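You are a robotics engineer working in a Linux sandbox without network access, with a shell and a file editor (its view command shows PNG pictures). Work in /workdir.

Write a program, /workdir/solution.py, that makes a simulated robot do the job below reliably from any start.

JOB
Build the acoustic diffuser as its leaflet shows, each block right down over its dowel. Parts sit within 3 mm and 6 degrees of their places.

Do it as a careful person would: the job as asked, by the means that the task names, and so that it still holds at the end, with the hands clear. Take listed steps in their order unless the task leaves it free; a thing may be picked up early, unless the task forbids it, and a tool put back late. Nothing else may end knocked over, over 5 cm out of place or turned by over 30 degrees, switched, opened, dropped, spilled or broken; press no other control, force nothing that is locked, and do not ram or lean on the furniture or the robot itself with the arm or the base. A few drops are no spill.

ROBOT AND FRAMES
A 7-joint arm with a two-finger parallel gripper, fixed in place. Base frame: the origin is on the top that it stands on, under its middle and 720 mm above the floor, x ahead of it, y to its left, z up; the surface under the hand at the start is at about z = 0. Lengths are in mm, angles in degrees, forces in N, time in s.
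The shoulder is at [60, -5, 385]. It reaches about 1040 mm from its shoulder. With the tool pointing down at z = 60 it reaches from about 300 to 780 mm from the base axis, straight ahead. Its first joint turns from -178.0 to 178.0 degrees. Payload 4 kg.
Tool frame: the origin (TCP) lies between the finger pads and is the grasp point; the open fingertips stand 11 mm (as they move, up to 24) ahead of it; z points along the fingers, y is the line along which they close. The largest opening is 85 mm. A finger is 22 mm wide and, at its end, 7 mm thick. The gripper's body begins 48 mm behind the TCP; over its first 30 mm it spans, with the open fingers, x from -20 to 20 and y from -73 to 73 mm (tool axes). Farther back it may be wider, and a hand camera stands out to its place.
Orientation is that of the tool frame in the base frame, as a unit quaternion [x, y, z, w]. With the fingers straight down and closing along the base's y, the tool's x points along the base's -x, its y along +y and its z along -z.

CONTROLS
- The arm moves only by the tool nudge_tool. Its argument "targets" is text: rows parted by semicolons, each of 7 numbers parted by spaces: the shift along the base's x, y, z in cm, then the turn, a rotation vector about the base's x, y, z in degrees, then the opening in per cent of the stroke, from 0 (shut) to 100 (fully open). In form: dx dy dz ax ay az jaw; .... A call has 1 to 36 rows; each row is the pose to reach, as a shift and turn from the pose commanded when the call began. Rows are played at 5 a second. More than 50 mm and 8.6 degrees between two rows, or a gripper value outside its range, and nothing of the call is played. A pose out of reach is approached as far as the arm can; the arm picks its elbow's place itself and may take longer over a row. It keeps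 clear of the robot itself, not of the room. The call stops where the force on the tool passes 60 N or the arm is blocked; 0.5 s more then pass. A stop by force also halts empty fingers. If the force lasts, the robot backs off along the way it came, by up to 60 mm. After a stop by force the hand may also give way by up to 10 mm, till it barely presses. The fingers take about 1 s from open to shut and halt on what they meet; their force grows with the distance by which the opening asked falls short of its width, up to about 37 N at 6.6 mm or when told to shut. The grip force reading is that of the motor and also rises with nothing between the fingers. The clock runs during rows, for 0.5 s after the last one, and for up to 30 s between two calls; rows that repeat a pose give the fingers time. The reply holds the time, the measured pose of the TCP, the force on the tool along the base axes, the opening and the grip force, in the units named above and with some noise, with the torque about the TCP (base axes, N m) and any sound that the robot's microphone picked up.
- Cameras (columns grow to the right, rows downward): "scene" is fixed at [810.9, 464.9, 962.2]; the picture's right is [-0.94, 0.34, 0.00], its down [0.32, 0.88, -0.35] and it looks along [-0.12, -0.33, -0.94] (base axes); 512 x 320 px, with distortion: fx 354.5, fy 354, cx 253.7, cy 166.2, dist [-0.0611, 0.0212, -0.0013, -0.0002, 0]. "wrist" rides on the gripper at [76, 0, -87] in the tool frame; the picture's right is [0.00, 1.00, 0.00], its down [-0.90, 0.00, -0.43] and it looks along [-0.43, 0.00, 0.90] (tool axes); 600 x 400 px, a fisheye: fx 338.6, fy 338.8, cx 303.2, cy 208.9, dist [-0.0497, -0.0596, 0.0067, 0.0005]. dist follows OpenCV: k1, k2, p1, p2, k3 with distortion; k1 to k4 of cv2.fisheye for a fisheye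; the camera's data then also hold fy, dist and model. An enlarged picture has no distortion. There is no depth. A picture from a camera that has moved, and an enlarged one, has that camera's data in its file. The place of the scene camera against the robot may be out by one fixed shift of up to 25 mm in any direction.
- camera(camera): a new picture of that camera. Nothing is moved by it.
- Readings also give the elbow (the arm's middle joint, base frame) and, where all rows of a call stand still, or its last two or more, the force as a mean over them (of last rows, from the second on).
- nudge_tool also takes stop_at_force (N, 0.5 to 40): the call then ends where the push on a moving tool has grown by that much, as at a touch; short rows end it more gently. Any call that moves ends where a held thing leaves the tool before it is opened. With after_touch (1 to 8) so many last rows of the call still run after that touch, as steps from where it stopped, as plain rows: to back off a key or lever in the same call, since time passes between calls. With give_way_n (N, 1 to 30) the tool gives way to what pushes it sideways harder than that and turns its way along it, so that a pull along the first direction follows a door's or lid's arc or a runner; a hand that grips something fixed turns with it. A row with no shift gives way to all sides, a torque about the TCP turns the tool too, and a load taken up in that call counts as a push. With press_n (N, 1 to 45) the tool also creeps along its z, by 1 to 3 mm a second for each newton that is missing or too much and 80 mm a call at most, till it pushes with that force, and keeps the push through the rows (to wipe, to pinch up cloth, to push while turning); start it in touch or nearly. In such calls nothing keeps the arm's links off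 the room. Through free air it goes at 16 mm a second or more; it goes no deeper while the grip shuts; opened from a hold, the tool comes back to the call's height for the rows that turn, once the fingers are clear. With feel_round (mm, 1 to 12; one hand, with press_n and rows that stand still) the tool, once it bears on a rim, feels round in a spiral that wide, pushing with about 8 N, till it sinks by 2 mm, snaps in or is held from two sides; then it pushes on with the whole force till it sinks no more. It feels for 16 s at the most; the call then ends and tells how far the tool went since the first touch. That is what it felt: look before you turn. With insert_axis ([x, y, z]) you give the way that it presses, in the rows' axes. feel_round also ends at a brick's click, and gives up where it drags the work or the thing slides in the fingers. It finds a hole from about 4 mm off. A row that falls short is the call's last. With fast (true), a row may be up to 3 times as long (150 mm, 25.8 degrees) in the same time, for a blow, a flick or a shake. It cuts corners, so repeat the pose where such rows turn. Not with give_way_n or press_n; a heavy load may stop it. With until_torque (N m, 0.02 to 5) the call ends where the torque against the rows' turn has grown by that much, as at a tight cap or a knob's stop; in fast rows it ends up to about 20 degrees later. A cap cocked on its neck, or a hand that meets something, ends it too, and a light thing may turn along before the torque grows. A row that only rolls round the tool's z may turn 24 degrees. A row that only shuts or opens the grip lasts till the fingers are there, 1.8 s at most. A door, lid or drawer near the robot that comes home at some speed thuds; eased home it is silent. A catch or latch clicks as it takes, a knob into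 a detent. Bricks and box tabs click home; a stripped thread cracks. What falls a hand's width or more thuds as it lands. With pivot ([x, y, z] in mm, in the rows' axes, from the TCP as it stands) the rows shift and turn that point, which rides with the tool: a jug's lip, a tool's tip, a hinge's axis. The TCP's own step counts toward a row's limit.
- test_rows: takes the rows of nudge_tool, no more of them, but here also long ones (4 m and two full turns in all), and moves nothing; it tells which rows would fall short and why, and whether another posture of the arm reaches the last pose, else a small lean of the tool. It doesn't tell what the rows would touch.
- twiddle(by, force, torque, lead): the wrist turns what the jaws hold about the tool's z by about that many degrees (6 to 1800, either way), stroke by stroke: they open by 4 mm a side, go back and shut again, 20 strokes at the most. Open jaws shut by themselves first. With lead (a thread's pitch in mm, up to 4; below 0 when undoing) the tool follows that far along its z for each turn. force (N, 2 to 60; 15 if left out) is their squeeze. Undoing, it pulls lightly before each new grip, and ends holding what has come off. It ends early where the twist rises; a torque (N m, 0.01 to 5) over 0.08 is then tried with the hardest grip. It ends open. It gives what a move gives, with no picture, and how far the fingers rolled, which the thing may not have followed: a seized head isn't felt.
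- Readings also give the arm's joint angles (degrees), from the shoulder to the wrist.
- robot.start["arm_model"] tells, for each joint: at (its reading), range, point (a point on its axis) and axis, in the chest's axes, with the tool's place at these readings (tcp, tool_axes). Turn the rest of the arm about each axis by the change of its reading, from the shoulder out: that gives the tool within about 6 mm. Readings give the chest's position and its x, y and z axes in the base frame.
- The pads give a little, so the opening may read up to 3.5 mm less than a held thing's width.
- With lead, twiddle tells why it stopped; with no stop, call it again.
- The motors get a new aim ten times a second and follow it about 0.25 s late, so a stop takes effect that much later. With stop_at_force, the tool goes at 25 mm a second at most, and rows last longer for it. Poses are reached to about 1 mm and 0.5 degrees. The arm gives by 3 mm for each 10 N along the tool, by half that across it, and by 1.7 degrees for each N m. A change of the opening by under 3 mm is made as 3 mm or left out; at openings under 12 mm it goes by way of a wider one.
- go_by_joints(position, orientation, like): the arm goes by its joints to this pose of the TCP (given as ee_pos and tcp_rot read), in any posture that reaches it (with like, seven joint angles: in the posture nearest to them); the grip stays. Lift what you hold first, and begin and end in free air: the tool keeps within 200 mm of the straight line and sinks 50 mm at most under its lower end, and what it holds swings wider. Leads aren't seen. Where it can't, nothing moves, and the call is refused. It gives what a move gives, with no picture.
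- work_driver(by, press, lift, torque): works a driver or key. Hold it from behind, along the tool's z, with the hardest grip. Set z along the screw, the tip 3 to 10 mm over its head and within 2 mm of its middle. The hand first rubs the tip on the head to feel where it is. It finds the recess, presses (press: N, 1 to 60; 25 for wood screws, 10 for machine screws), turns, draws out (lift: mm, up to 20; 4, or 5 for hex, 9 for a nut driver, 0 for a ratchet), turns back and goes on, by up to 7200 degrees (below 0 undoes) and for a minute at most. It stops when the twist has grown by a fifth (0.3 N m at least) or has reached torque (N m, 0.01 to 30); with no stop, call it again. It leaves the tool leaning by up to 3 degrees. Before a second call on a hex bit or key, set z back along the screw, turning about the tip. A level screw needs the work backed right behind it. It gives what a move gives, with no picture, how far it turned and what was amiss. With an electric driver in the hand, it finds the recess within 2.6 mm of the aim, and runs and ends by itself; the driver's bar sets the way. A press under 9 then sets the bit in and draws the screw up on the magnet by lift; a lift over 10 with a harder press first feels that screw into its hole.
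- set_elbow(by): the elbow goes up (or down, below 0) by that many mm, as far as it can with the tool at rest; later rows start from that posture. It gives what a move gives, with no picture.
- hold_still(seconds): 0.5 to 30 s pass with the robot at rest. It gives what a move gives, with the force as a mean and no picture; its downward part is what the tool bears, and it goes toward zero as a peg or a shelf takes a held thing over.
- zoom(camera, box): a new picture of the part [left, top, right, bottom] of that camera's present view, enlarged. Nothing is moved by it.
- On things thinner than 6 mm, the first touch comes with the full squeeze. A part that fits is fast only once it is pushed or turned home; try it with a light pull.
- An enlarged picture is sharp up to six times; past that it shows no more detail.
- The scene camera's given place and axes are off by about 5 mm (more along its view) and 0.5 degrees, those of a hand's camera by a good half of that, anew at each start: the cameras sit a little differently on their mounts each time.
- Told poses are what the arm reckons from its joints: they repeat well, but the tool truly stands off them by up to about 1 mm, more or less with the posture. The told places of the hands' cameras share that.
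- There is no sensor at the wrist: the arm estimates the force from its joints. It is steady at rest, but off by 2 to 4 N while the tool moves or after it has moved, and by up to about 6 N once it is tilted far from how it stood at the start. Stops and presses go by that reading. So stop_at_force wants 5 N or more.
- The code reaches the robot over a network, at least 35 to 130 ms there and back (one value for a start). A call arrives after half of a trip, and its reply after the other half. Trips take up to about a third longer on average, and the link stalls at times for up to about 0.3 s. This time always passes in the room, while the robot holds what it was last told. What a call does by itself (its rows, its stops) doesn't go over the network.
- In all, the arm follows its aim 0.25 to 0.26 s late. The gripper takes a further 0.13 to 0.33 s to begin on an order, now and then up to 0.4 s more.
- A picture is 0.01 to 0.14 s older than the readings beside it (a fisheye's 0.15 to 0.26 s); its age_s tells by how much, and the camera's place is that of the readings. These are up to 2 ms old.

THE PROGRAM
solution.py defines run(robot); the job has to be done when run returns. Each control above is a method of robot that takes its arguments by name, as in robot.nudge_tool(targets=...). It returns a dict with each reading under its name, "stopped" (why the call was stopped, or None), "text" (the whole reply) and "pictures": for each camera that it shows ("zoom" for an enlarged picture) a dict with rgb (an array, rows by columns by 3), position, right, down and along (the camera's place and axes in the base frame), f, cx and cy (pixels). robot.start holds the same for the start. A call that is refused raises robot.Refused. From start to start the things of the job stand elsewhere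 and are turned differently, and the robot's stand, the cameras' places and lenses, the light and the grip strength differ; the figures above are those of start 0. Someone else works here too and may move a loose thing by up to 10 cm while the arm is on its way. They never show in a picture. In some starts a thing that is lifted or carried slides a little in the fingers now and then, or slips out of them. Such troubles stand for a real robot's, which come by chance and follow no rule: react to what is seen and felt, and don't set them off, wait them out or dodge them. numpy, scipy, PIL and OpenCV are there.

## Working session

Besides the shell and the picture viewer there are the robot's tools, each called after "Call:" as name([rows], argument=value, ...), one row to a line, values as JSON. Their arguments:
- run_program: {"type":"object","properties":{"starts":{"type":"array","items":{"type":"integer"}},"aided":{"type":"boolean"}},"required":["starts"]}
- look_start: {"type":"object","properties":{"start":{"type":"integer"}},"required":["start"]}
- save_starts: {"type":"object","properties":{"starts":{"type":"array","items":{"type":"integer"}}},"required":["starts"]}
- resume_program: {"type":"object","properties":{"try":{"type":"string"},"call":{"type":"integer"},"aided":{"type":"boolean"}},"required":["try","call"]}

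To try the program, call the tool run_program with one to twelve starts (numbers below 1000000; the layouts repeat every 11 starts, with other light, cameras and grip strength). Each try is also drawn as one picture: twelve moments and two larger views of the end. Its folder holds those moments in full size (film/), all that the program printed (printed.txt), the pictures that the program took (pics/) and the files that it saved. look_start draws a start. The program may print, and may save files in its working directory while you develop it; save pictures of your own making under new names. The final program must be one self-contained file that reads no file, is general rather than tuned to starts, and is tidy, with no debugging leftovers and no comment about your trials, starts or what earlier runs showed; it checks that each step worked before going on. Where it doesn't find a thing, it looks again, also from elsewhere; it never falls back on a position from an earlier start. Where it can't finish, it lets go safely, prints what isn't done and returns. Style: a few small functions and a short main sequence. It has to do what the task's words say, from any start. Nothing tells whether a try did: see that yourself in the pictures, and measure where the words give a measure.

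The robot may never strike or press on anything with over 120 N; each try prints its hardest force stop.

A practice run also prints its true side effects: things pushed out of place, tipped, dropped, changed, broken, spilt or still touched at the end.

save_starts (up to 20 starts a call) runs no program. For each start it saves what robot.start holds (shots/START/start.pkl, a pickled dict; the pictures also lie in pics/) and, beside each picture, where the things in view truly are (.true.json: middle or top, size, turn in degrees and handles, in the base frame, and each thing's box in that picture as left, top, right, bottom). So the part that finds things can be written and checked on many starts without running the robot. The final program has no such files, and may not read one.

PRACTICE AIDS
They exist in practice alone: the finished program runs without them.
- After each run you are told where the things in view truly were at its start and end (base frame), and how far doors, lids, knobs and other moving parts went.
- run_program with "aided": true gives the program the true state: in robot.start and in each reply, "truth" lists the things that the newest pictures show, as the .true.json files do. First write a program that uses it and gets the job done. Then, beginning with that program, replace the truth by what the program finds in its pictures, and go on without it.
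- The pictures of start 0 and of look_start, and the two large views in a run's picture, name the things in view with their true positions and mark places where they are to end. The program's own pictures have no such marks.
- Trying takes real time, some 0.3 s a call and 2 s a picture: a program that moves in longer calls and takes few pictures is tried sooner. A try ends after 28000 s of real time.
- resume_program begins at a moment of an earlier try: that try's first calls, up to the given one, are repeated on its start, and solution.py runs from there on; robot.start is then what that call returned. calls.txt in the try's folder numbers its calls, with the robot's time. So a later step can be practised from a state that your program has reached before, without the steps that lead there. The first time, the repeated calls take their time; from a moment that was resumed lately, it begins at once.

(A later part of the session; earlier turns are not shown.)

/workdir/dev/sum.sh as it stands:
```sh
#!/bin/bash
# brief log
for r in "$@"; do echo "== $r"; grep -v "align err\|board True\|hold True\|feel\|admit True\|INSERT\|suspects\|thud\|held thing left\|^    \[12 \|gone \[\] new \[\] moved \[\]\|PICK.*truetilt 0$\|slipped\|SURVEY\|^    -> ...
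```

```bash
cd /workdir && dev/sum.sh 017_start22 017_start25 017_start27 017_start29
```

```text
== 017_start22
  ..placed x5
[114 182s] *** DROP low [672.11 331.13 212.3 ] [ 0.48 -0.15  0.  ] 5 14
    [132 221s] fallen m 0.98 low(601.8,310.4,19.4/65 tilt 90) tt 90
[132 221s] PICK low(601.8,310.4,19.4/65 tilt 90) lean -45 roll 102 blean 45 tt 90
[147 265s] LEFT low(553.4,345.7,27.5/35 tilt 0)
[148 267s] UNTWIST [23.2, 44.8, -16.3, 121.5, -15.6, -31.5, 21.6]
  ..placed x3
[242 422s] UNTWIST [145.0, -17.2, 136.3, 103.9, -0.4, 61.7, -97.9]
    [248 438s] fallen m 0.90 medium(448.1,215.2,19.3/88 tilt 90) tt 90
[248 438s] PICK medium(448.1,215.2,19.3/88 tilt 90) lean -45 roll -11 blean 45 tt 90
[263 484s] LEFT medium(553.4,345.7,40.0/35 tilt 0)
[264 486s] UNTWIST [43.5, 43.7, 11.7, 122.8, 10.3, -32.1, -14.0]
  ..placed x1
    [313 580s] fallen m 0.86 tall(614.1,52.9,53.7/158 tilt 0) tt 0
  ..placed x3
END cpu 112
== 017_start25
[22 40s] *** DROP short [722.1  283.32 180.54] [10.99 -8.3   0.  ] 2 16
    [40 72s] fallen m 0.96 short(880.4,366.9,20.0/52 tilt 89) tt 90
  ..placed x1
    [84 159s] fallen m 0.65 short(831.9,120.1,14.9/169 tilt 3) tt 0
    [98 197s] fallen m 0.70 short(832.0,120.0,15.4/169 tilt 1) tt 0
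[108 223s] *** DROP short [697.67 129.42 206.55] [-8.43 -9.47  0.  ] 6 6
[125 259s] UNTWIST [-51.4, 82.2, -97.5, 32.8, 44.3, 93.5, 78.8]
    [129 270s] fallen m 0.83 short(822.2,91.5,19.8/48 tilt 90) tt 90
[129 270s] PICK short(878.4,365.6,21.7/52 tilt 90) lean 60 roll 29 blean 90 tt 90
[144 315s] LEFT short(793.5,276.7,19.0/171 tilt 90)
[144 315s] PICK short(822.2,91.5,19.8/48 tilt 90) lean -45 roll 121 blean 45 tt 90
[160 355s] LEFT short(731.9,294.4,15.0/24 tilt 0)
[161 357s] UNTWIST [17.0, 51.5, -10.4, 95.7, -25.9, -12.9, 31.1]
  ..placed x1
[181 388s] PICK short(792.7,276.7,19.3/-20 tilt 90) lean 60 roll -30 blean -30 tt 90
[196 424s] LEFT short(566.2,352.7,15.0/125 tilt 0)
  ..placed x4
[287 569s] *** DROP medium [643.71  73.19 251.56] [-13.32  -5.91   0.  ] 11 11
    [305 606s] fallen m 0.96 medium(588.1,27.2,18.8/-8 tilt 90) tt 90
  ..placed x1
[341 677s] *** DROP medium [614.74 153.92 254.65] [  5.25 -10.02   0.  ] 10 10
    [359 713s] fallen m 0.70 medium(492.4,363.5,19.8/68 tilt 90) tt 90
    [359 713s] ends medium(492.4,363.5,19.8/68 tilt 90) depth/facing/scale [0.11 0.34 1.76] faith 0.11 FLIP tt 90
    [359 713s] ends medium(492.4,363.5,19.8/68 tilt 90) depth/facing/scale [-0.01  0.34  1.96] faith 0.00 FLIP tt 90
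[359 713s] PICK medium(588.3,25.6,17.0/-53 tilt 92) lean -17 roll 122 blean 75 tt 90
[374 752s] LEFT medium(497.6,244.1,19.0/59 tilt 90)
[374 752s] PICK medium(491.7,362.7,19.6/127 tilt 90) lean -30 roll -80 blean 60 tt 90
[389 784s] LEFT medium(642.8,357.6,40.0/2 tilt 0)
[390 785s] UNTWIST [85.6, 73.8, 59.6, 105.1, 0.5, -12.0, -73.4]
  ..placed x1
[415 827s] PICK medium(498.3,245.4,19.1/147 tilt 90) lean -30 roll 29 blean 60 tt 90
[430 856s] LEFT medium(642.8,357.6,40.0/32 tilt 0)
[431 858s] UNTWIST [26.2, 54.5, -7.0, 115.5, -2.1, -49.3, 7.0]
  ..placed x4
END cpu 184
== 017_start27
  ..placed x2
[59 100s] *** DROP short [ 668.04 -492.1   186.6 ] [-1.18 -6.66  0.  ] 2 5
    [77 132s] fallen m 0.96 short(780.3,-526.4,14.9/27 tilt 0) tt 0
[92 175s] LEFT short(521.5,-398.3,15.0/-131 tilt 0)
  ..placed x2
[144 256s] *** DROP low [ 484.7  -420.4   209.81] [-6.36  2.46  0.  ] 4 12
    [162 296s] fallen m 0.87 low(516.2,-421.1,18.7/141 tilt 90) tt 90
  ..placed x1
[183 339s] PICK low(513.9,-421.6,16.8/19 tilt 90) lean 30 roll -88 blean -60 tt 90
    [187 350s] gone ['medium(552.4,-572.2,39.2/4 tilt 0)'] new [] moved [] doubted ['medium(552.4,-572.2,39.2/4 tilt 0)']
[187 350s] TROUBLE in pick: things no longer stand as planned
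    [190 356s] gone [] new ['medium(552.5,-572.6,39.1/4 tilt 0)'] moved [] doubted []
[190 356s] PICK low(516.2,-421.5,19.2/138 tilt 90) lean 30 roll -89 blean -60 tt 90
[205 390s] LEFT low(527.5,-141.2,19.0/-20 tilt 90)
[205 390s] PICK low(527.5,-141.2,19.0/-20 tilt 90) lean 45 roll 62 blean -45 tt 90
[206 394s] UNTWIST [-37.5, 39.6, 1.3, 109.7, 127.1, -39.0, -53.7]
[223 433s] LEFT low(527.5,-141.2,27.5/43 tilt 0)
  ..placed x2
[277 521s] *** DROP medium [ 621.81 -284.32  242.51] [  0.4  -15.26   0.  ] 7 11
[294 558s] UNTWIST [-46.7, 57.6, 40.3, 59.9, 109.2, -105.4, -49.2]
    [298 574s] fallen m 0.88 medium(726.1,-140.1,17.9/-70 tilt 90) tt 90
    [298 574s] ends medium(726.1,-140.1,17.9/-70 tilt 90) depth/facing/scale [-0.02  0.33  1.98] faith 0.11 FLIP tt 90
  ..placed x1
[318 622s] PICK medium(726.1,-140.1,17.9/-70 tilt 90) lean -0 roll 66 blean 90 tt 90
[333 654s] LEFT medium(450.3,-338.0,19.0/-41 tilt 90)
[333 654s] PICK medium(450.3,-338.0,19.0/-41 tilt 90) lean -30 roll 0 blean 60 tt 90
[348 686s] LEFT medium(490.4,-224.0,40.0/63 tilt 0)
  ..placed x1
[378 741s] *** DROP tall [ 658.62 -291.02  277.88] [3.69 3.15 0.  ] 12 12
    [396 777s] fallen m 0.82 tall(635.1,-139.8,20.1/90 tilt 90) tt 90
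  ..placed x2
[439 868s] PICK tall(635.1,-139.8,20.1/90 tilt 90) lean -30 roll 50 blean 60 tt 90
    [463 919s] fallen m 0.95 tall(627.9,-141.6,19.1/-167 tilt 90) tt 90
[463 919s] PICK tall(627.9,-141.6,19.1/-167 tilt 90) lean -30 roll 55 blean 60 tt 90
[478 966s] LEFT tall(470.5,-284.4,52.5/-65 tilt 0)
[479 967s] UNTWIST [4.8, 54.6, 13.4, 136.2, -51.1, -56.2, -17.2]
  ..placed x1
END cpu 192
== 017_start29
  ..placed x1
[39 68s] *** DROP short [771.53 201.9  185.32] [3.3  6.37 0.  ] 2 6
[56 102s] UNTWIST [-22.7, 62.2, 25.2, 43.1, 114.6, -100.3, -63.4]
    [60 118s] fallen m 0.67 short(778.6,209.2,14.1/56 tilt 1) tt 0
[73 156s] UNTWIST [-19.5, 63.1, 35.5, 44.0, 106.4, -103.6, -61.7]
    [77 172s] fallen m 0.69 short(777.3,207.8,14.2/146 tilt 1) tt 0
[90 213s] UNTWIST [-23.9, 61.7, 20.9, 42.8, 118.3, -98.8, -64.4]
    [94 230s] fallen m 0.72 short(778.3,209.3,14.0/56 tilt 1) tt 0
  ..placed x1
[123 283s] *** DROP short [698.   67.7 190.8] [ 0.33 -3.13  0.  ] 8 17
    [131 295s] gone ['low(758.2,29.9,27.1/-25 tilt 0)'] new [] moved [] doubted ['low(758.2,29.9,27.1/-25 tilt 0)']
    [141 320s] fallen m 0.78 short(745.0,25.6,15.5/44 tilt 1) tt 180
    [141 320s] ends short(744.9,25.3,15.0/44 tilt 180) depth/facing/scale [1.8  0.74 1.86] faith 1.50 FLIP tt 180
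    [147 345s] fallen m 0.66 low(798.9,10.1,20.4/-111 tilt 90) tt 90
    [161 383s] fallen m 0.66 low(797.0,11.3,20.9/172 tilt 90) tt 90
    [175 428s] fallen m 0.74 low(797.2,11.1,20.5/-154 tilt 90) tt 90
[175 428s] PICK low(797.2,11.1,20.5/26 tilt 90) lean 15 roll -30 blean -75 tt 90
[176 444s] UNTWIST [-63.2, 82.1, -96.6, 42.3, 42.0, 90.5, 76.8]
[193 479s] LEFT low(797.8,229.1,19.0/-16 tilt 90)
[193 479s] PICK short(745.4,27.0,15.0/-135 tilt 180) lean -0 roll 43 blean -180 tt 180
    [195 485s] ends low(800.6,230.6,18.5/-142 tilt 90) depth/facing/scale [1.39 0.33 1.23] faith 1.50 FLIP tt 90
    [195 485s] gone [] new [] moved ['low(800.6,230.6,18.5/-142 tilt 90) by 52'] doubted []
[208 510s] LEFT short(596.3,310.7,15.0/150 tilt 180)
[208 510s] PICK short(596.3,310.7,15.0/-120 tilt 180) lean 45 roll 31 blean -135 true?
    [210 518s] ends short(596.7,310.3,14.6/-120 tilt 179) depth/facing/scale [2.75 0.99 1.48] faith 2.50  true?
    [212 520s] ends short(597.0,310.0,15.0/-120 tilt 180) depth/facing/scale [2.65 0.98 1.83] faith 2.50  true?
[223 544s] LEFT short(766.7,57.8,19.0/61 tilt 90)
[223 544s] PICK short(766.7,57.8,19.0/-131 tilt 90) lean 15 roll -61 blean 105 tt 90
[224 549s] UNTWIST [51.2, 79.2, 72.0, 66.2, 146.7, -50.1, -61.7]
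[241 592s] LEFT short(596.3,310.7,19.0/150 tilt 90)
[241 592s] PICK short(596.3,310.7,19.0/150 tilt 90) lean -30 roll 119 blean 60 tt 90
[257 629s] LEFT short(762.4,64.0,15.0/-55 tilt 0)
[267 648s] *** DROP short [661.   111.31 191.8 ] [-5.29  0.7   0.  ] 12 23
    [285 687s] fallen m 0.44 short(639.6,145.6,10.7/154 tilt 90) tt 0
    [285 687s] fallen m 0.41 short(615.6,86.7,117.4/-63 tilt 67) tt 0
    [291 720s] fallen m 0.95 short(667.7,36.2,43.8/35 tilt 0) tt 180
    [291 720s] ends short(667.7,36.2,43.8/35 tilt 180) depth/facing/scale [2.22 0.85 2.13] faith 1.50 FLIP tt 180
[291 720s] PICK short(667.7,36.2,43.8/125 tilt 180) lean 60 roll -61 blean -120 tt 180
[307 768s] LEFT short(596.3,310.7,19.0/87 tilt 90)
[307 768s] PICK short(596.3,310.7,19.0/-106 tilt 90) lean -15 roll -59 blean 75 tt 90
[322 804s] LEFT short(794.6,108.4,15.0/-52 tilt 0)
[332 825s] *** DROP short [557.08 143.88 206.59] [-3.07  8.04  0.  ] 24 24
    [350 866s] fallen m 0.89 short(379.4,175.3,20.1/-76 tilt 90) tt 90
    [350 866s] ends short(379.4,175.3,20.1/-76 tilt 90) depth/facing/scale [0.55 0.39 2.5 ] faith 1.50 FLIP tt 90
[350 866s] PICK short(379.4,175.3,20.1/31 tilt 90) lean -0 roll 2 blean 0 tt 90
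[351 878s] UNTWIST [-0.9, 34.3, -92.6, 111.1, 44.2, 82.7, 43.4]
[368 914s] LEFT short(766.7,57.8,19.0/35 tilt 90)
[368 914s] PICK short(766.7,57.8,19.0/49 tilt 90) lean -30 roll 119 blean 60 tt 90
[383 950s] LEFT short(762.4,64.0,15.0/-55 tilt 0)
  ..placed x3
[447 1054s] PICK low(800.2,230.6,18.2/46 tilt 90) lean 15 roll 30 blean 105 tt 90
[462 1088s] LEFT low(514.7,344.8,19.0/97 tilt 90)
[462 1088s] PICK low(514.7,344.8,19.0/97 tilt 90) lean -30 roll 59 blean 60 tt 90
[477 1119s] LEFT low(596.6,353.7,27.5/3 tilt 0)
[478 1121s] UNTWIST [81.0, 62.3, 41.1, 112.3, -44.2, -24.0, -19.9]
  ..placed x7
END cpu 263
```

```bash
cd /workdir && ls src dev tmp | head -100 && wc -l src/*.py && cat dev/build.sh && cat src/a_head.py src/b_vision.py
```

```text
dev:
build.sh
core.py
drops.py
ev.py
lib0.py
log1.py
mont.py
pio.py
show.py
sum.sh
survey1.py

src:
a_head.py
b_vision.py
c_arm.py
d_bench.py
e_plan.py
f_skills.py
g_main.py

tmp:
a.png
b.png
cfg.py
h.py
lay.py
m.py
o1.txt
o2.txt
p.py
sc.png
src_v1
t1.py
t10.py
t11.py
t12.py
t13.py
t14.py
t15.py
t16.py
t17.py
t2.py
t3.py
t4.py
t5.py
t6.py
t7.py
t8.py
t9.py
test_joints.py
wr.png
  269 src/a_head.py
  367 src/b_vision.py
  151 src/c_arm.py
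  163 src/d_bench.py
  155 src/e_plan.py
  291 src/f_skills.py
   31 src/g_main.py
 1427 total
#!/bin/bash
# usage: build.sh [extra files]
cd /workdir; cat src/[a-z]_*.py "$@" > solution.py; python3 -m py_compile solution.py
"""Build the acoustic diffuser: read the leaflet's plan, then set each block over its dowel.

Things are found by colour and measured by fitting their edges in enlarged pictures.
Lengths are in mm, angles in degrees and forces in N; poses are 4 x 4 matrices.
"""
import contextlib
import copy
import itertools
from functools import cache, cached_property

import cv2
import numpy as np
from scipy import ndimage
from scipy.optimize import least_squares
from scipy.spatial.transform import Rotation

# The kit. The kinds of block are listed in the order of the leaflet's steps.
HEIGHTS = {"short": 30.0, "low": 55.0, "medium": 80.0, "tall": 105.0}
SIDE, PITCH, ROUNDING = 38.0, 39.0, 0.8
FLOOR, RIM, DOWEL_TOP = 20.0, 28.0, 34.0
CELLS = [(column, row) for row in range(3) for column in range(4)]

# The robot.
SHOULDER = np.array([60.0, 0.0, 385.0])
UPPER_ARM, FOREARM, HAND = 421.0, 314.0, 310.0
WIDE_OPEN = 85.0
LEANS = (0, 8, 15, 20, 25, 30, 35)
LOOKOUT, CARRY = 330.0, 145.0

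# How far a fit may leave its first guess: shifts along, then turns about, the thing's own axes.
ON_TABLE = (10, 10, 1.0, 0.3, 0.3, 10)
FALLEN = (3, 3, 3, 1, 1, 1)
ANYHOW = (10, 10, 10, 10, 10, 10)
FREE = (10, 10, 10, 3, 3, 10)

UP = np.array([0.0, 0.0, 1.0])


class Trouble(Exception):
    """A step did not work out."""


# ---------------------------------------------------------------- geometry

def pose(position=(0, 0, 0), turn=(0, 0, 0)):
    """A pose from a position and either a rotation vector or a rotation matrix."""
    matrix = np.eye(4)
    matrix[:3, :3] = turn if np.ndim(turn) == 2 else cv2.Rodrigues(np.radians(turn))[0]
    matrix[:3, 3] = position
    return matrix


def spin(angle):
    return pose(turn=(0, 0, angle))


def about(centre, turn):
    """The motion that turns everything about a point."""
    return pose(centre, turn) @ pose(-centre)


def raised(place, by):
    return pose((0, 0, by)) @ place


def settled(place):
    """The pose in which a thing on the table comes to rest: upright, if it is near that."""
    return pose(place[:3, 3] * (1, 1, 0), (0, 0, bearing(place[:, 0]))) if place[2, 2] > 0.8 else place


def turn_of(matrix):
    return Rotation.from_matrix(matrix[:3, :3]).as_rotvec(degrees=True)


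def apply(matrix, points):
    return np.atleast_2d(points) @ matrix[..., :3, :3].swapaxes(-1, -2) + matrix[..., None, :3, 3]


def unit(vectors):
    return vectors / (np.linalg.norm(vectors, axis=-1, keepdims=True) + 1e-12)


def wrap(angle, period=360.0):
    return (angle + period / 2) % period - period / 2


def bearing(vector):
    return np.degrees(np.arctan2(vector[1], vector[0]))


def towards(angle):
    return spin(angle)[:3, 0]


def apart(a, b):
    """The horizontal distance between two poses."""
    return np.linalg.norm(a[:2, 3] - b[:2, 3])


def lattice(*axes):
    return np.array(list(itertools.product(*axes)), float)


def span(reach, step):
    return np.arange(-reach, reach + step / 2, step)


def box(low, high):
    """A solid box, as the matrix that maps the cube from -1 to 1 onto it."""
    return pose(np.add(low, high) / 2, np.diag(np.abs(np.subtract(high, low)) / 2))


def corners(boxes):
    return apply(boxes, lattice((-1, 1), (-1, 1), (-1, 1))).reshape(-1, 3)


def grown(boxes, by):
    boxes = boxes.copy()
    boxes[:, :3, :3] *= 1 + by / np.linalg.norm(boxes[:, :3, :3], axis=1, keepdims=True)
    return boxes


def hidden(points, eye, boxes):
    """For each point, whether a box stands between it and the eye."""
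    inverse = np.linalg.inv(boxes)
    start = apply(inverse, points)
    way = apply(inverse, eye) - start + 1e-9
    near, far = (-1 - start) / way, (1 - start) / way
    enter, leave = np.minimum(near, far).max(-1), np.maximum(near, far).min(-1)
    return ((leave > np.maximum(enter, 0)) & (enter < 1)).any(0)


def gap(these, those, most=25.0):
    """The least separation between two sets of boxes, up to the most that matters; below 0 where they overlap."""
    sizes = np.abs(these[:, None, :3, :3]).sum(-1) + np.abs(those[:, :3, :3]).sum(-1)
    near = np.nonzero((np.abs(these[:, None, :3, 3] - those[:, :3, 3]) - sizes).max(-1) < most)
    a, b = these[near[0], :3].swapaxes(1, 2), those[near[1], :3].swapaxes(1, 2)
    crossed = np.cross(a[:, :3, None], b[:, None, :3]).reshape(-1, 9, 3)
    axes = unit(np.concatenate([a[:, :3], b[:, :3], crossed + 1e-6], axis=1))
    along = np.abs(axes @ np.concatenate([a[:, 3:] - b[:, 3:], a[:, :3], b[:, :3]], axis=1).swapaxes(1, 2))
    return (along[..., 0] - along[..., 1:].sum(-1)).max(-1).min(initial=most)


# ---------------------------------------------------------------- shapes

def edge(start, end, face_a, face_b, rounding=ROUNDING, step=3.0):
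    """Samples along an edge: place, direction, the normals of its two faces, and its rounding."""
    length = np.linalg.norm(np.subtract(end, start))
    way = np.subtract(end, start) / length
    places = start + np.linspace(1.5, length - 1.5, int(length / step))[:, None] * way
    return np.hstack([places, np.tile([*way, *face_a, *face_b, rounding], (len(places), 1))])


def ring(x, y, z, side, facing=UP, **options):
    """The four edges of a level rectangle; their side faces look out (side 1), in (-1) or are none (0)."""
    points = np.array([(x[0], y[0], z), (x[1], y[0], z), (x[1], y[1], z), (x[0], y[1], z)], float)
    return [edge(a, b, facing, side * unit(np.cross(b - a, UP)) if side else facing, **options)
            for a, b in zip(points, np.roll(points, -1, axis=0))]


def cell_centre(cell):
    """A dowel's foot in the board's frame, whose -y side bears the label."""
    return np.array([(cell[0] - 1.5) * PITCH, (cell[1] - 1) * PITCH + 8, FLOOR])


def block_shape(height):
    """Solids and edges of a block; its origin is the mouth of its hole."""
    half = SIDE / 2
    sides = (-half, half)
    edges = ring(sides, sides, height, 1, step=2) + ring(sides, sides, 0, 1, -UP, step=2)
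    edges += [edge((x, y, 0), (x, y, height), (x / half, 0, 0), (0, y / half, 0)) for x in sides for y in sides]
    return np.array([box((-half, -half, 0), (half, half, height))]), np.vstack(edges)


def board_shape():
    """A tray with twelve dowels and, on its -y side, a ledge that bears the label."""
    x, y = 92.2, 80.7
    solids = [box((-x, -y, 0), (x, y, FLOOR))]
    solids += [box((left, 16 - y, FLOOR), (left + 14, y, RIM)) for left in (-x, x - 14)]
    solids += [box((-x, front, FLOOR), (x, front + 14, RIM)) for front in (16 - y, y - 14)]
    edges = ring((-x, x), (16 - y, y), RIM, 1, step=4) + ring((14 - x, x - 14), (30 - y, y - 14), RIM, -1, step=4)
    edges += [line for i, line in enumerate(ring((-x, x), (-y, 15 - y), FLOOR, 1, step=4)) if i != 2]
    for cell in CELLS:
        foot = cell_centre(cell)
        solids.append(box(foot - (4, 4, 0), foot + (4, 4, DOWEL_TOP - FLOOR)))
        edges += [[*(foot + 2.5 * towards(angle) + (DOWEL_TOP - FLOOR + 0.01) * UP), *towards(angle + 90), *UP, *UP, 0]
                  for angle in range(0, 360, 45)]
    return np.array(solids), np.vstack(edges)


SHEET = pose((0, -96.0, 4.0), (60, 0, 0))
PLAN = SHEET @ pose((127.0, 64.0, 0), np.diag((0.64, 0.64, 0)))


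def leaflet_shape():
    """A sheet that leans on a stand; the plan on it is the board, drawn smaller."""
    solids = [SHEET @ box((-210, 0, -4), (210, 302, 0)), box((-170, -15, 0), (170, 97, 130))]
    lines = ring((-210, 210), (0, 302), 0, 0, rounding=0, step=8)
    drawn = ring((-92.5, 92.5), (-81, 81), 0, 0, rounding=0, step=6)
    drawn += [edge((x, -50, 0), (x, 66, 0), UP, UP, 0, 6) for x in span(78, PITCH)]
    drawn += [edge((-78, y, 0), (78, y, 0), UP, UP, 0, 6) for y in span(58.5, PITCH) + 8]
    edges = np.vstack(lines + drawn)
    count = sum(map(len, lines))
    edges[:count, :3], edges[count:, :3] = apply(SHEET, edges[:count, :3]), apply(PLAN, edges[count:, :3])
    edges[:, 3:12] = (edges[:, 3:12].reshape(-1, 3) @ SHEET[:3, :3].T).reshape(-1, 9)
    return np.array(solids), edges


SHAPES = {"board": board_shape(), "leaflet": leaflet_shape(),
          **{kind: block_shape(height) for kind, height in HEIGHTS.items()}}
TABLE = np.array([box((-2000, -2000, -50), (2000, 2000, 0))])


def fingertip(opening):
    """How far the fingertips stand ahead of the TCP."""
    return np.sqrt(57.5 ** 2 - (opening / 2 - 5.7) ** 2) - 33


@cache
def finger_boxes(opening):
    pad, tip = opening / 2, fingertip(opening)
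    parts = [((-11, pad, tip - 38), (11, pad + 7.5, tip)), ((-9, pad, tip - 38), (9, pad + 15, tip - 8)),
             ((-15, pad, tip - 58), (15, pad + 32, tip - 37)), ((-20, 2 + 0.62 * pad, -85), (20, 60 + 0.3 * pad, tip - 52))]
    return np.array([box(np.multiply(low, (1, side, 1)), np.multiply(high, (1, side, 1)))
                     for low, high in parts for side in (-1, 1)] + [box((-32, -42, -85), (32, 42, -61))])


WRIST_BOXES = np.array([box((-39, -42, -145), (39, 42, -75)), box((-56, -24, -130), (-30, 24, -80)),
                        box((30, -16, -120), (98, 16, -80)), box((0, -47, -190), (80, 47, -145)),
                        box((-47, -47, -355), (47, 47, -135))])


class Thing:
    """A board, leaflet or block at a pose in the base frame; faith is the evidence for which end has the hole."""

    def __init__(self, kind, place):
        self.kind, self.pose, self.faith = kind, place, 0.0
        self.solids, self.edges = SHAPES[kind]

    def at(self, place):
        """A copy of the thing at another pose."""
        twin = copy.copy(self)
        twin.pose = place
        return twin

    def attach(self, kind, position):
        """Make an upright block part of this thing's shape."""
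        solids, edges = SHAPES[kind]
        self.solids = np.concatenate([self.solids, pose(position) @ solids])
        self.edges = np.vstack([self.edges, edges + np.pad(position, (0, 10))])

    @property
    def boxes(self):
        return self.pose @ self.solids

    @property
    def middle(self):
        return self.boxes[0, :3, 3]

    @property
    def standing(self):
        """Whether it stands upright on the table."""
        return self.pose[2, 2] > 0.996 and abs(self.pose[2, 3]) < 6


def boxes_of(things):
    return np.concatenate([thing.boxes for thing in things] + [np.empty((0, 4, 4))])


# ---------------------------------------------------------------- pictures

class Picture:
    """An enlarged (pinhole) picture, with the parts of the hand that stand in its view."""

    def __init__(self, data, mount=np.eye(4), hand=np.empty((0, 4, 4))):
        self.rgb = np.float32(data["rgb"])
        self.focus, self.centre = data["f"], np.array([data["cx"], data["cy"]])
        axes = Rotation.from_matrix(np.column_stack([data["right"], data["down"], data["along"]]))
        self.told = pose(data["position"], axes.as_matrix())
        self.pose, self.hand = self.told @ mount, hand

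    @property
    def eye(self):
        return self.pose[:3, 3]

    def project(self, points):
        local = (points - self.eye) @ self.pose[:3, :3]
        return self.centre + self.focus * local[..., :2] / np.maximum(local[..., 2:], 1e-3)

    def rays(self, pixels):
        return np.insert((pixels - self.centre) / self.focus, 2, 1, axis=-1) @ self.pose[:3, :3].T

    def shows(self, points, boxes):
        pixels = self.project(points)
        inside = ((pixels > 3) & (pixels < np.array(self.rgb.shape[1::-1]) - 4)).all(-1)
        return inside & ~hidden(points, self.eye, np.concatenate([self.hand, boxes]))

    def read(self, layer, points):
        """A layer's values where the points are seen; 0 outside the picture."""
        pixels = np.float32(self.project(points).reshape(-1, points.shape[-2], 2)).clip(-9, 9999)
        return cv2.remap(layer, pixels, None, cv2.INTER_NEAREST).reshape(points.shape[:-1] + layer.shape[2:])

    def silhouette(self, boxes):
        """A mask of what the boxes cover."""
        mask = np.zeros(self.rgb.shape[:2], np.float32)
        for solid in boxes:
            cv2.fillConvexPoly(mask, cv2.convexHull(np.int32(self.project(corners(solid)).clip(-9999, 9999))), 1)
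        return mask

    def scale(self, point):
        """Pixels to the mm at a point."""
        return self.focus / np.linalg.norm(point - self.eye)

    @cached_property
    def smooth(self):
        return cv2.GaussianBlur(self.rgb, (0, 0), 0.7)

    @cached_property
    def slopes(self):
        """The products xx, xy and yy of the colour gradient, levelled so that faint edges count too."""
        dx, dy = (cv2.Sobel(self.smooth, -1, *order) / 8 for order in ((1, 0), (0, 1)))
        products = np.dstack([(dx * dx).sum(2), (dx * dy).sum(2), (dy * dy).sum(2)])
        return products / (products[..., :1] + products[..., 2:] + 60)

    @cached_property
    def colours(self):
        """Masks of the kit's colours, judged against the picture's own greys."""
        log = np.log(self.smooth + 4)
        red, yellow, light = log[..., 0] - log[..., 1], log[..., 1] - log[..., 2], log.mean(2)
        grey = (np.abs(red - 0.05) < 0.13) & (np.abs(yellow - 0.08) < 0.16) & (light > np.log(60))
        red, yellow, light = (layer - np.median(layer[grey] if grey.any() else layer) for layer in (red, yellow, light))
        glaring = (self.smooth[..., 0] > 245) & (yellow > 0.15) & (red < 0.3)
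        wood = ((red > 0.07) & (yellow > 0.16) & (yellow > 1.45 * red) & (red < 0.4)) | glaring
        warm = (red > 0.12) & ~wood
        orange = warm & (red > 0.3) & (yellow + 0.45 * light > 0.3)
        label = warm & (red > 0.25) & (yellow < 0.45 * red)
        masks = {"short": wood, "low": red < -0.3, "medium": orange, "label": label,
                 "tall": warm & ~orange & ~label & (light < -0.05),
                 "grey": (np.abs(red) < 0.1) & (np.abs(yellow) < 0.17) & (light > -1)}
        masks["block"] = np.any([masks[kind] for kind in HEIGHTS], axis=0)
        return {name: np.float32(mask) for name, mask in masks.items()}


# ---------------------------------------------------------------- fitting

def outline(thing, picture, others):
    """The thing's edge samples that face the camera: points, normals in the picture, weights, and which are seen."""
    places, ways, face_a, face_b, rounding = np.split(thing.edges, (3, 6, 9, 12), axis=1)
    eye = apply(np.linalg.inv(thing.pose), picture.eye)
    sight = unit(eye - places)
< truncated lines 416-444 >
...es, others, places, shifts, step):
    """Each of the places, shifted so that the thing's edges lie on the pictures'; the best comes first."""
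    layers = [cv2.GaussianBlur(picture.slopes, (0, 0), max(0.5, 0.4 * step * picture.scale(thing.middle)))
              for picture in pictures]
    found = []
    for place in places:
        merits, count = np.zeros(len(shifts)), 10
        for picture, slopes in zip(pictures, layers):
            points, normals, _, _ = outline(thing.at(place), picture, others)
            if len(points):
                nx, ny = normals.T
                across = np.column_stack([nx * nx - 0.3 * ny * ny, 2.6 * nx * ny, ny * ny - 0.3 * nx * nx])
                merits += picture.read(slopes, points + shifts[:, None]).reshape(len(shifts), -1) @ across.ravel()
                count += len(points)
        found.append((merits.max() / np.sqrt(count), pose(shifts[merits.argmax()]) @ place))
    return [place for _, place in sorted(found, key=lambda entry: -entry[0])]


def edge_errors(thing, picture, others, reach):
    """For each edge sample: how it moves with the thing's pose, its offset, a pixel's size there, and its weight."""
    points, normals, weights, seen = outline(thing, picture, others)
    if len(points) < 12:
        return np.empty((0, 9)), 0.0
    pixels = picture.project(points)
    offsets, found = nearest_edges(picture, pixels, normals, reach)
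    size = (points - picture.eye) @ picture.pose[:3, 2] / picture.focus
    tilt = ((pixels - picture.centre) * normals).sum(1) / picture.focus
    pull = np.column_stack([normals, -tilt]) @ picture.pose[:3, :3].T @ thing.pose[:3, :3]
    twist = np.radians(np.cross(apply(np.linalg.inv(thing.pose), points), pull))
    return np.column_stack([pull, twist, offsets, size, found * weights]), seen.mean()


def refine(thing, pictures, others, slack):
    """Fit the thing's pose to the pictures' edges; gives the shares of its edges that match and that are seen."""
    guess, stiffness = thing.pose, 1 / np.square(slack)
    for reach in (5, 4, 3, 2.5, 2.5):
        errors, seen = zip(*(edge_errors(thing, picture, others, reach) for picture in pictures))
        if not any(seen):
            return 0.0, 0.0
        slopes, (offsets, size, weights) = np.vstack(errors)[:, :6], np.vstack(errors)[:, 6:].T
        drift = np.linalg.inv(guess) @ thing.pose
        drift, change = np.r_[drift[:3, 3], turn_of(drift)], np.zeros(6)
        for softness in (reach / 2, reach / 4, reach / 5):
            misfit = offsets - slopes @ change / size
            trust = weights / (0.2 + 0.1 * size ** 2) / (1 + (misfit / softness) ** 2) ** 2
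            change = np.linalg.solve((slopes.T * trust) @ slopes + np.diag(stiffness),
                                     (slopes.T * trust) @ (offsets * size) - stiffness * drift)
        thing.pose = thing.pose @ pose(change[:3], change[3:])
    return np.mean((weights > 0) & (np.abs(misfit) < 0.7 + 0.2 / size)), sum(seen)


def settle(thing, picture, others, reach, angle, step=1.5):
    """Fit a thing that rests within reach and angle of its pose, at about the same height and tilt."""
    radius = np.linalg.norm((corners(thing.boxes[0]) - thing.middle)[:, :2], axis=1).max()
    places = [about(thing.middle, turn * UP) @ thing.pose
              for turn in span(angle, angle / np.ceil(np.radians(angle) * radius / step / 1.5))]
    thing.pose = search(thing, [picture], others, places, lattice(span(reach, step), span(reach, step), [0]), step)[0]
    return refine(thing, [picture], others, ON_TABLE if thing.standing else FALLEN)


def fit_held(block, tool, picture, others):
    """Fit a block that may have slid or swung between the pads; gives the share of its edges that match."""
    pads, closing, fits = apply(tool, 15 * UP)[0], np.abs(tool[:3, 1] @ block.pose[:3, :3]), []
    for angles, reach, aside, step, bonus in (([0], 2.5, 2, 0.5, 0.04), (span(14, 2), 16, 1, 1.0, 0)):
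        places = [about(pads, angle * tool[:3, 1]) @ block.pose for angle in angles]
        shifts = lattice(span(reach, step), span(aside, step), span(reach, step)) @ tool[:3, :3].T
        for place in search(block, [picture], others, places, shifts, step)[:4]:
            trial = block.at(place)
            match = refine(trial, [picture], others, np.r_[5 - 4 * closing, 0.5 + 2.5 * closing])[0]
            doubt = 8 / (1 + len(outline(trial, picture, others)[0])) + ((trial.middle - block.middle) @ tool[:3, 1] / 6) ** 2
            fits.append((match + bonus - doubt, match, trial.pose))
        if match > 0.92:
            break
    _, match, block.pose = max(fits, key=lambda entry: entry[0])
    return match


def colour_match(block, picture, others):
    """How far the block's faces show its colour, and its surroundings do not."""
    solid = block.boxes[0]
    faces = apply(solid, np.vstack([np.roll(lattice(span(0.6, 0.6), span(0.6, 0.6), (-1, 1)), axis, 1)
                                    for axis in range(3)]))
    around, boxes, mask = corners(grown(block.boxes, 5)), boxes_of([block, *others]), picture.colours[block.kind]
    inside, outside = picture.shows(faces, grown(boxes, -0.5)), picture.shows(around, boxes)
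    return (picture.read(mask, faces) @ inside / max(inside.sum(), 4)
            - 0.5 * picture.read(mask, around) @ outside / max(outside.sum(), 2))


def hole_evidence(block, picture, others):
    """Above 0 if the end face in view bears out which end has the hole, below 0 if it tells against that."""
    end = np.sign(block.pose[:3, 2] @ (picture.eye - block.middle))
    face = apply(block.pose, lattice(span(13, 1), span(13, 1), [HEIGHTS[block.kind] * (end > 0)]))
    facing = end * block.pose[:3, 2] @ unit(picture.eye - face.mean(0))
    if facing < 0.25 or not picture.shows(face, boxes_of(others)).all():
        return 0.0
    light = cv2.blur(np.log(picture.read(picture.smooth, face).sum(1) + 12).reshape(27, 27), (4, 4))
    beside = np.min([light[:11, 8:19], light[16:, 8:19], light[8:19, :11], light[8:19, 16:]], axis=0)
    depth = (beside - light[8:19, 8:19]).max()
    block.debug = depth, facing, picture.scale(block.middle)
    return end * (facing ** 2 if depth < 0.18 else -3 * min(depth, 0.5))


# ---------------------------------------------------------------- finding

def ground(centre, reach, step):
    """A grid of points on the table, as rows by columns by 3."""
    x, y = np.meshgrid(span(reach, step) + centre[0], span(reach, step) + centre[1])
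    return np.dstack([x, y, np.zeros_like(x)])


def stencil(points, weights, step):
    """A filter kernel that sums a ground map at the given points."""
    cells = np.rint(points[:, :2] / step).astype(int)
    reach = np.abs(cells).max()
    kernel = np.zeros((2 * reach + 1, 2 * reach + 1), np.float32)
    np.add.at(kernel, (cells[:, 1] + reach, cells[:, 0] + reach), weights)
    return kernel


def guess_board(picture, centre, reach):
    """The pose, up to a half turn, of the best board-sized patch of wood on the grey table, and its merit."""
    step = 4.0
    grid, colours = ground(centre, reach + 150, step), picture.colours
    solid = np.minimum(*(picture.read(colours["block"] + colours["label"], grid + z * UP) for z in (2, FLOOR)))
    wood = picture.read(colours["short"], grid + RIM * UP)
    points = lattice(span(112, step), span(100, step), [0])
    beyond = (np.abs(points[:, :2]) - (92.5, 81)).max(1)
    inner, rim, outer = beyond < 0, (beyond < 0) & (beyond > -24), beyond > 2
    found = []
    for angle in range(0, 180, 4):
        turned = apply(spin(angle), points)
        merit = cv2.filter2D(solid, -1, stencil(turned, 0.5 * inner / inner.sum() - outer / outer.sum(), step))
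        merit += cv2.filter2D(wood, -1, stencil(turned, 0.5 * rim / rim.sum(), step))
        found.append((merit.max(), pose(grid.reshape(-1, 3)[merit.argmax()], (0, 0, angle))))
    return max(found, key=lambda entry: entry[0])


def find_board(board, picture, others, centre):
    """The pose of the board within some 250 mm of the centre, or None."""
    guess = guess_board(picture, centre, 150)[1]
    trials = [board.at(guess @ spin(flip)) for flip in (0, 180)]
    match, seen, trial = max(((*settle(trial, picture, others, 12, 6, 2.0), trial) for trial in trials),
                             key=lambda entry: entry[0])
    return trial.pose if match > 0.75 and seen > 0.35 else None


def guess_blocks(picture, kind, centre):
    """Places where an upright block of this kind would fill its colour's patch."""
    grid, height = ground(centre, 540, 3.0), HEIGHTS[kind]
    filled = np.min([picture.read(picture.colours[name], grid + z * UP)
                     for name, z in (("block", 3), (kind, 0.6 * height), (kind, height - 1))], axis=0)
    merit = cv2.GaussianBlur(filled, (0, 0), 3.5) - 0.6 * cv2.blur(filled, (35, 35))
    peaks = (merit == cv2.dilate(merit, np.ones((9, 9)))) & (merit > 0.42)
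    return grid[peaks][np.argsort(-merit[peaks])][:12]


def block_merit(block, picture, others, reach, angle):
    """Fit a block; gives how well the picture bears it out (0 to 1), or None if too little of it is seen."""
    allowance = 0 if block.standing else 0.35
    match, seen = settle(block, picture, others, reach, angle)
    return min(match, colour_match(block, picture, others) + allowance) if seen > 0.5 else None


def guess_fallen(pictures, kind, known, lookalike, centre, reach):
    """Places where the pictures agree on a well-lit face of this kind's colour that no known thing accounts for.

    In front of the boxes that look alike, only a face that is brighter than they are counts.
    """
    centre, total, views = centre * (1, 1, 0), 0, 0.7
    grid = np.stack([ground(centre, reach, 4.0) + z * UP for z in range(30, 150, 8)])
    for picture in pictures:
        size = picture.scale(centre)
        clear = 1 - picture.silhouette(np.concatenate([picture.hand, grown(known, 3)]))
        lit = picture.smooth.sum(2) * picture.colours[kind] * clear
        hole, core = (cv2.getStructuringElement(cv2.MORPH_ELLIPSE, (int(mm * size) | 1,) * 2) for mm in (13, 18))
        lit = np.where(picture.silhouette(grown(lookalike, 3)), 0.7 * lit, cv2.morphologyEx(lit, cv2.MORPH_CLOSE, hole))
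        faces = cv2.GaussianBlur(cv2.erode(lit, core), (0, 0), HEIGHTS[kind] / 5 * size)
        total = total + picture.read(faces - cv2.GaussianBlur(faces, (0, 0), HEIGHTS[kind] * size), grid)
        views = views + picture.read(clear, grid)
    merit = total / views * np.exp(-np.sum(((grid - centre) / (reach, reach, 220)) ** 2, axis=-1))
    peaks = (merit == ndimage.maximum_filter(merit, (15, 11, 11))) & (merit > 0.3 * merit.max())
    return grid[peaks][np.argsort(-merit[peaks])]


def fit_fallen(kind, face, pictures, others):
    """The block, lying any way, that best fits the pictures below this face, and how well they bear it out."""
    block = Thing(kind, pose(face - (0, 0, 19 + HEIGHTS[kind] / 2)))
    turns = [Rotation.from_euler("ZYZ", (yaw, tilt, spun), degrees=True).as_rotvec(degrees=True)
             for tilt in range(0, 91, 15) for spun in range(0, 90, 15)
             for yaw in np.arange(0, 360, 15 / np.sin(np.radians(tilt + 1)))]
    sketch = block.at(block.pose)
    sketch.edges = block.edges[::4]
    places = search(sketch, pictures, [], [about(block.middle, turn) @ block.pose for turn in turns],
                    lattice(span(15, 3), span(15, 3), span(12, 4)), 4)
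    fits = []
    for place in places[:10]:
        nearby = [about(block.at(place).middle, turn) @ place for turn in lattice(*[span(6, 6)] * 3)]
        trial = block.at(search(sketch.at(place), pictures, [], nearby, lattice(*[span(4, 2)] * 3), 2)[0])
        for _ in range(2):
            match, seen = refine(trial, pictures, others, ANYHOW)
        fits.append((match * min(seen / 1.5, 1), trial))
    return max(fits, key=lambda entry: entry[0])


def plan_points(cells, x=(0,), y=(0,)):
    """Points of the plan's cells in the leaflet's frame."""
    return apply(PLAN, np.array([cell_centre(cell) + offset for cell in cells for offset in lattice(x, y, [0])]))


def find_leaflet(picture, others):
    """The leaflet, found by laying its plan over the picture's colours with each teal patch as each cell, or None."""
    colours = picture.colours
    labels, count = ndimage.label(cv2.erode(colours["low"], np.ones((3, 3))))
    if not count:
        return None
    patches = np.array(ndimage.center_of_mass(labels > 0, labels, range(1, count + 1)))[:, ::-1]
    rays, cells = picture.rays(patches)[:40], plan_points(CELLS)
    spots = picture.eye + rays[:, None] * ((cells[:, 2] - picture.eye[2]) / rays[:, 2:])[..., None]
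    frame = apply(PLAN, np.vstack([lattice((-85, 85), span(70, 35), [0]), lattice(span(40, 40), (-58, 74), [0])]))
    margin = apply(PLAN, np.vstack([lattice((-102, 102), span(70, 35), [0]), lattice(span(60, 30), [-90], [0])]))
    found = []
    for angle in range(0, 360, 3):
        origins = (spots - apply(spin(angle), cells)).reshape(-1, 1, 3)
        merit = sum(picture.read(colours[name], origins + apply(spin(angle), points)).mean(1)
                    for name, points in (("short", frame), ("grey", margin)))
        merit += sum(picture.read(colours[kind], origins + apply(spin(angle), cells)).sum(1).clip(0, 3) / 6
                     for kind in HEIGHTS)
        merit *= (picture.eye - origins[:, 0]) @ towards(angle - 90) > 0
        found.append((merit.max(), pose(origins[merit.argmax(), 0], (0, 0, angle))))
    leaflet = Thing("leaflet", max(found, key=lambda entry: entry[0])[1])
    match, seen = settle(leaflet, picture, others, 16, 9, 2.0)
    return leaflet if match > 0.75 and seen > 0.45 else None


def plan_votes(leaflet, picture, others):
    """For each cell of the plan and each kind of block, the share of the cell seen in that kind's colour."""
    points = apply(leaflet.pose, plan_points(CELLS, span(10, 10), span(10, 10)))
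    seen = picture.shows(points, grown(boxes_of(others), 3))
    return np.array([(picture.read(picture.colours[kind], points) * seen).reshape(len(CELLS), -1).mean(1)
                     for kind in HEIGHTS]).T


def fit_mount(sightings):
    """The hand camera's true pose in its told one that makes views of the board agree, and their misfit."""
    points = corners(SHAPES["board"][0][:1])
    seen = [apply(np.linalg.inv(picture.pose) @ board.pose, points) for picture, board in sightings]
    first = sightings[0][1].pose

    def misfits(x):
        mount, board = pose(x[:3], x[3:6]), pose((first[0, 3] + x[6], first[1, 3] + x[7], x[8]), x[9:])
        placed = apply(board @ spin(bearing(first[:, 0])), points)
        errors = [apply(picture.told @ mount, local) - placed for (picture, _), local in zip(sightings, seen)]
        return np.r_[np.ravel(errors) / 1.5, x / (4, 4, 4, 0.5, 0.5, 0.5, 100, 100, 0.3, 0.1, 0.1, 100)]

    fit = least_squares(misfits, np.zeros(12), loss="soft_l1")
    return pose(fit.x[:3], fit.x[3:6]), 1.5 * np.abs(fit.fun[:-12]).max()
```

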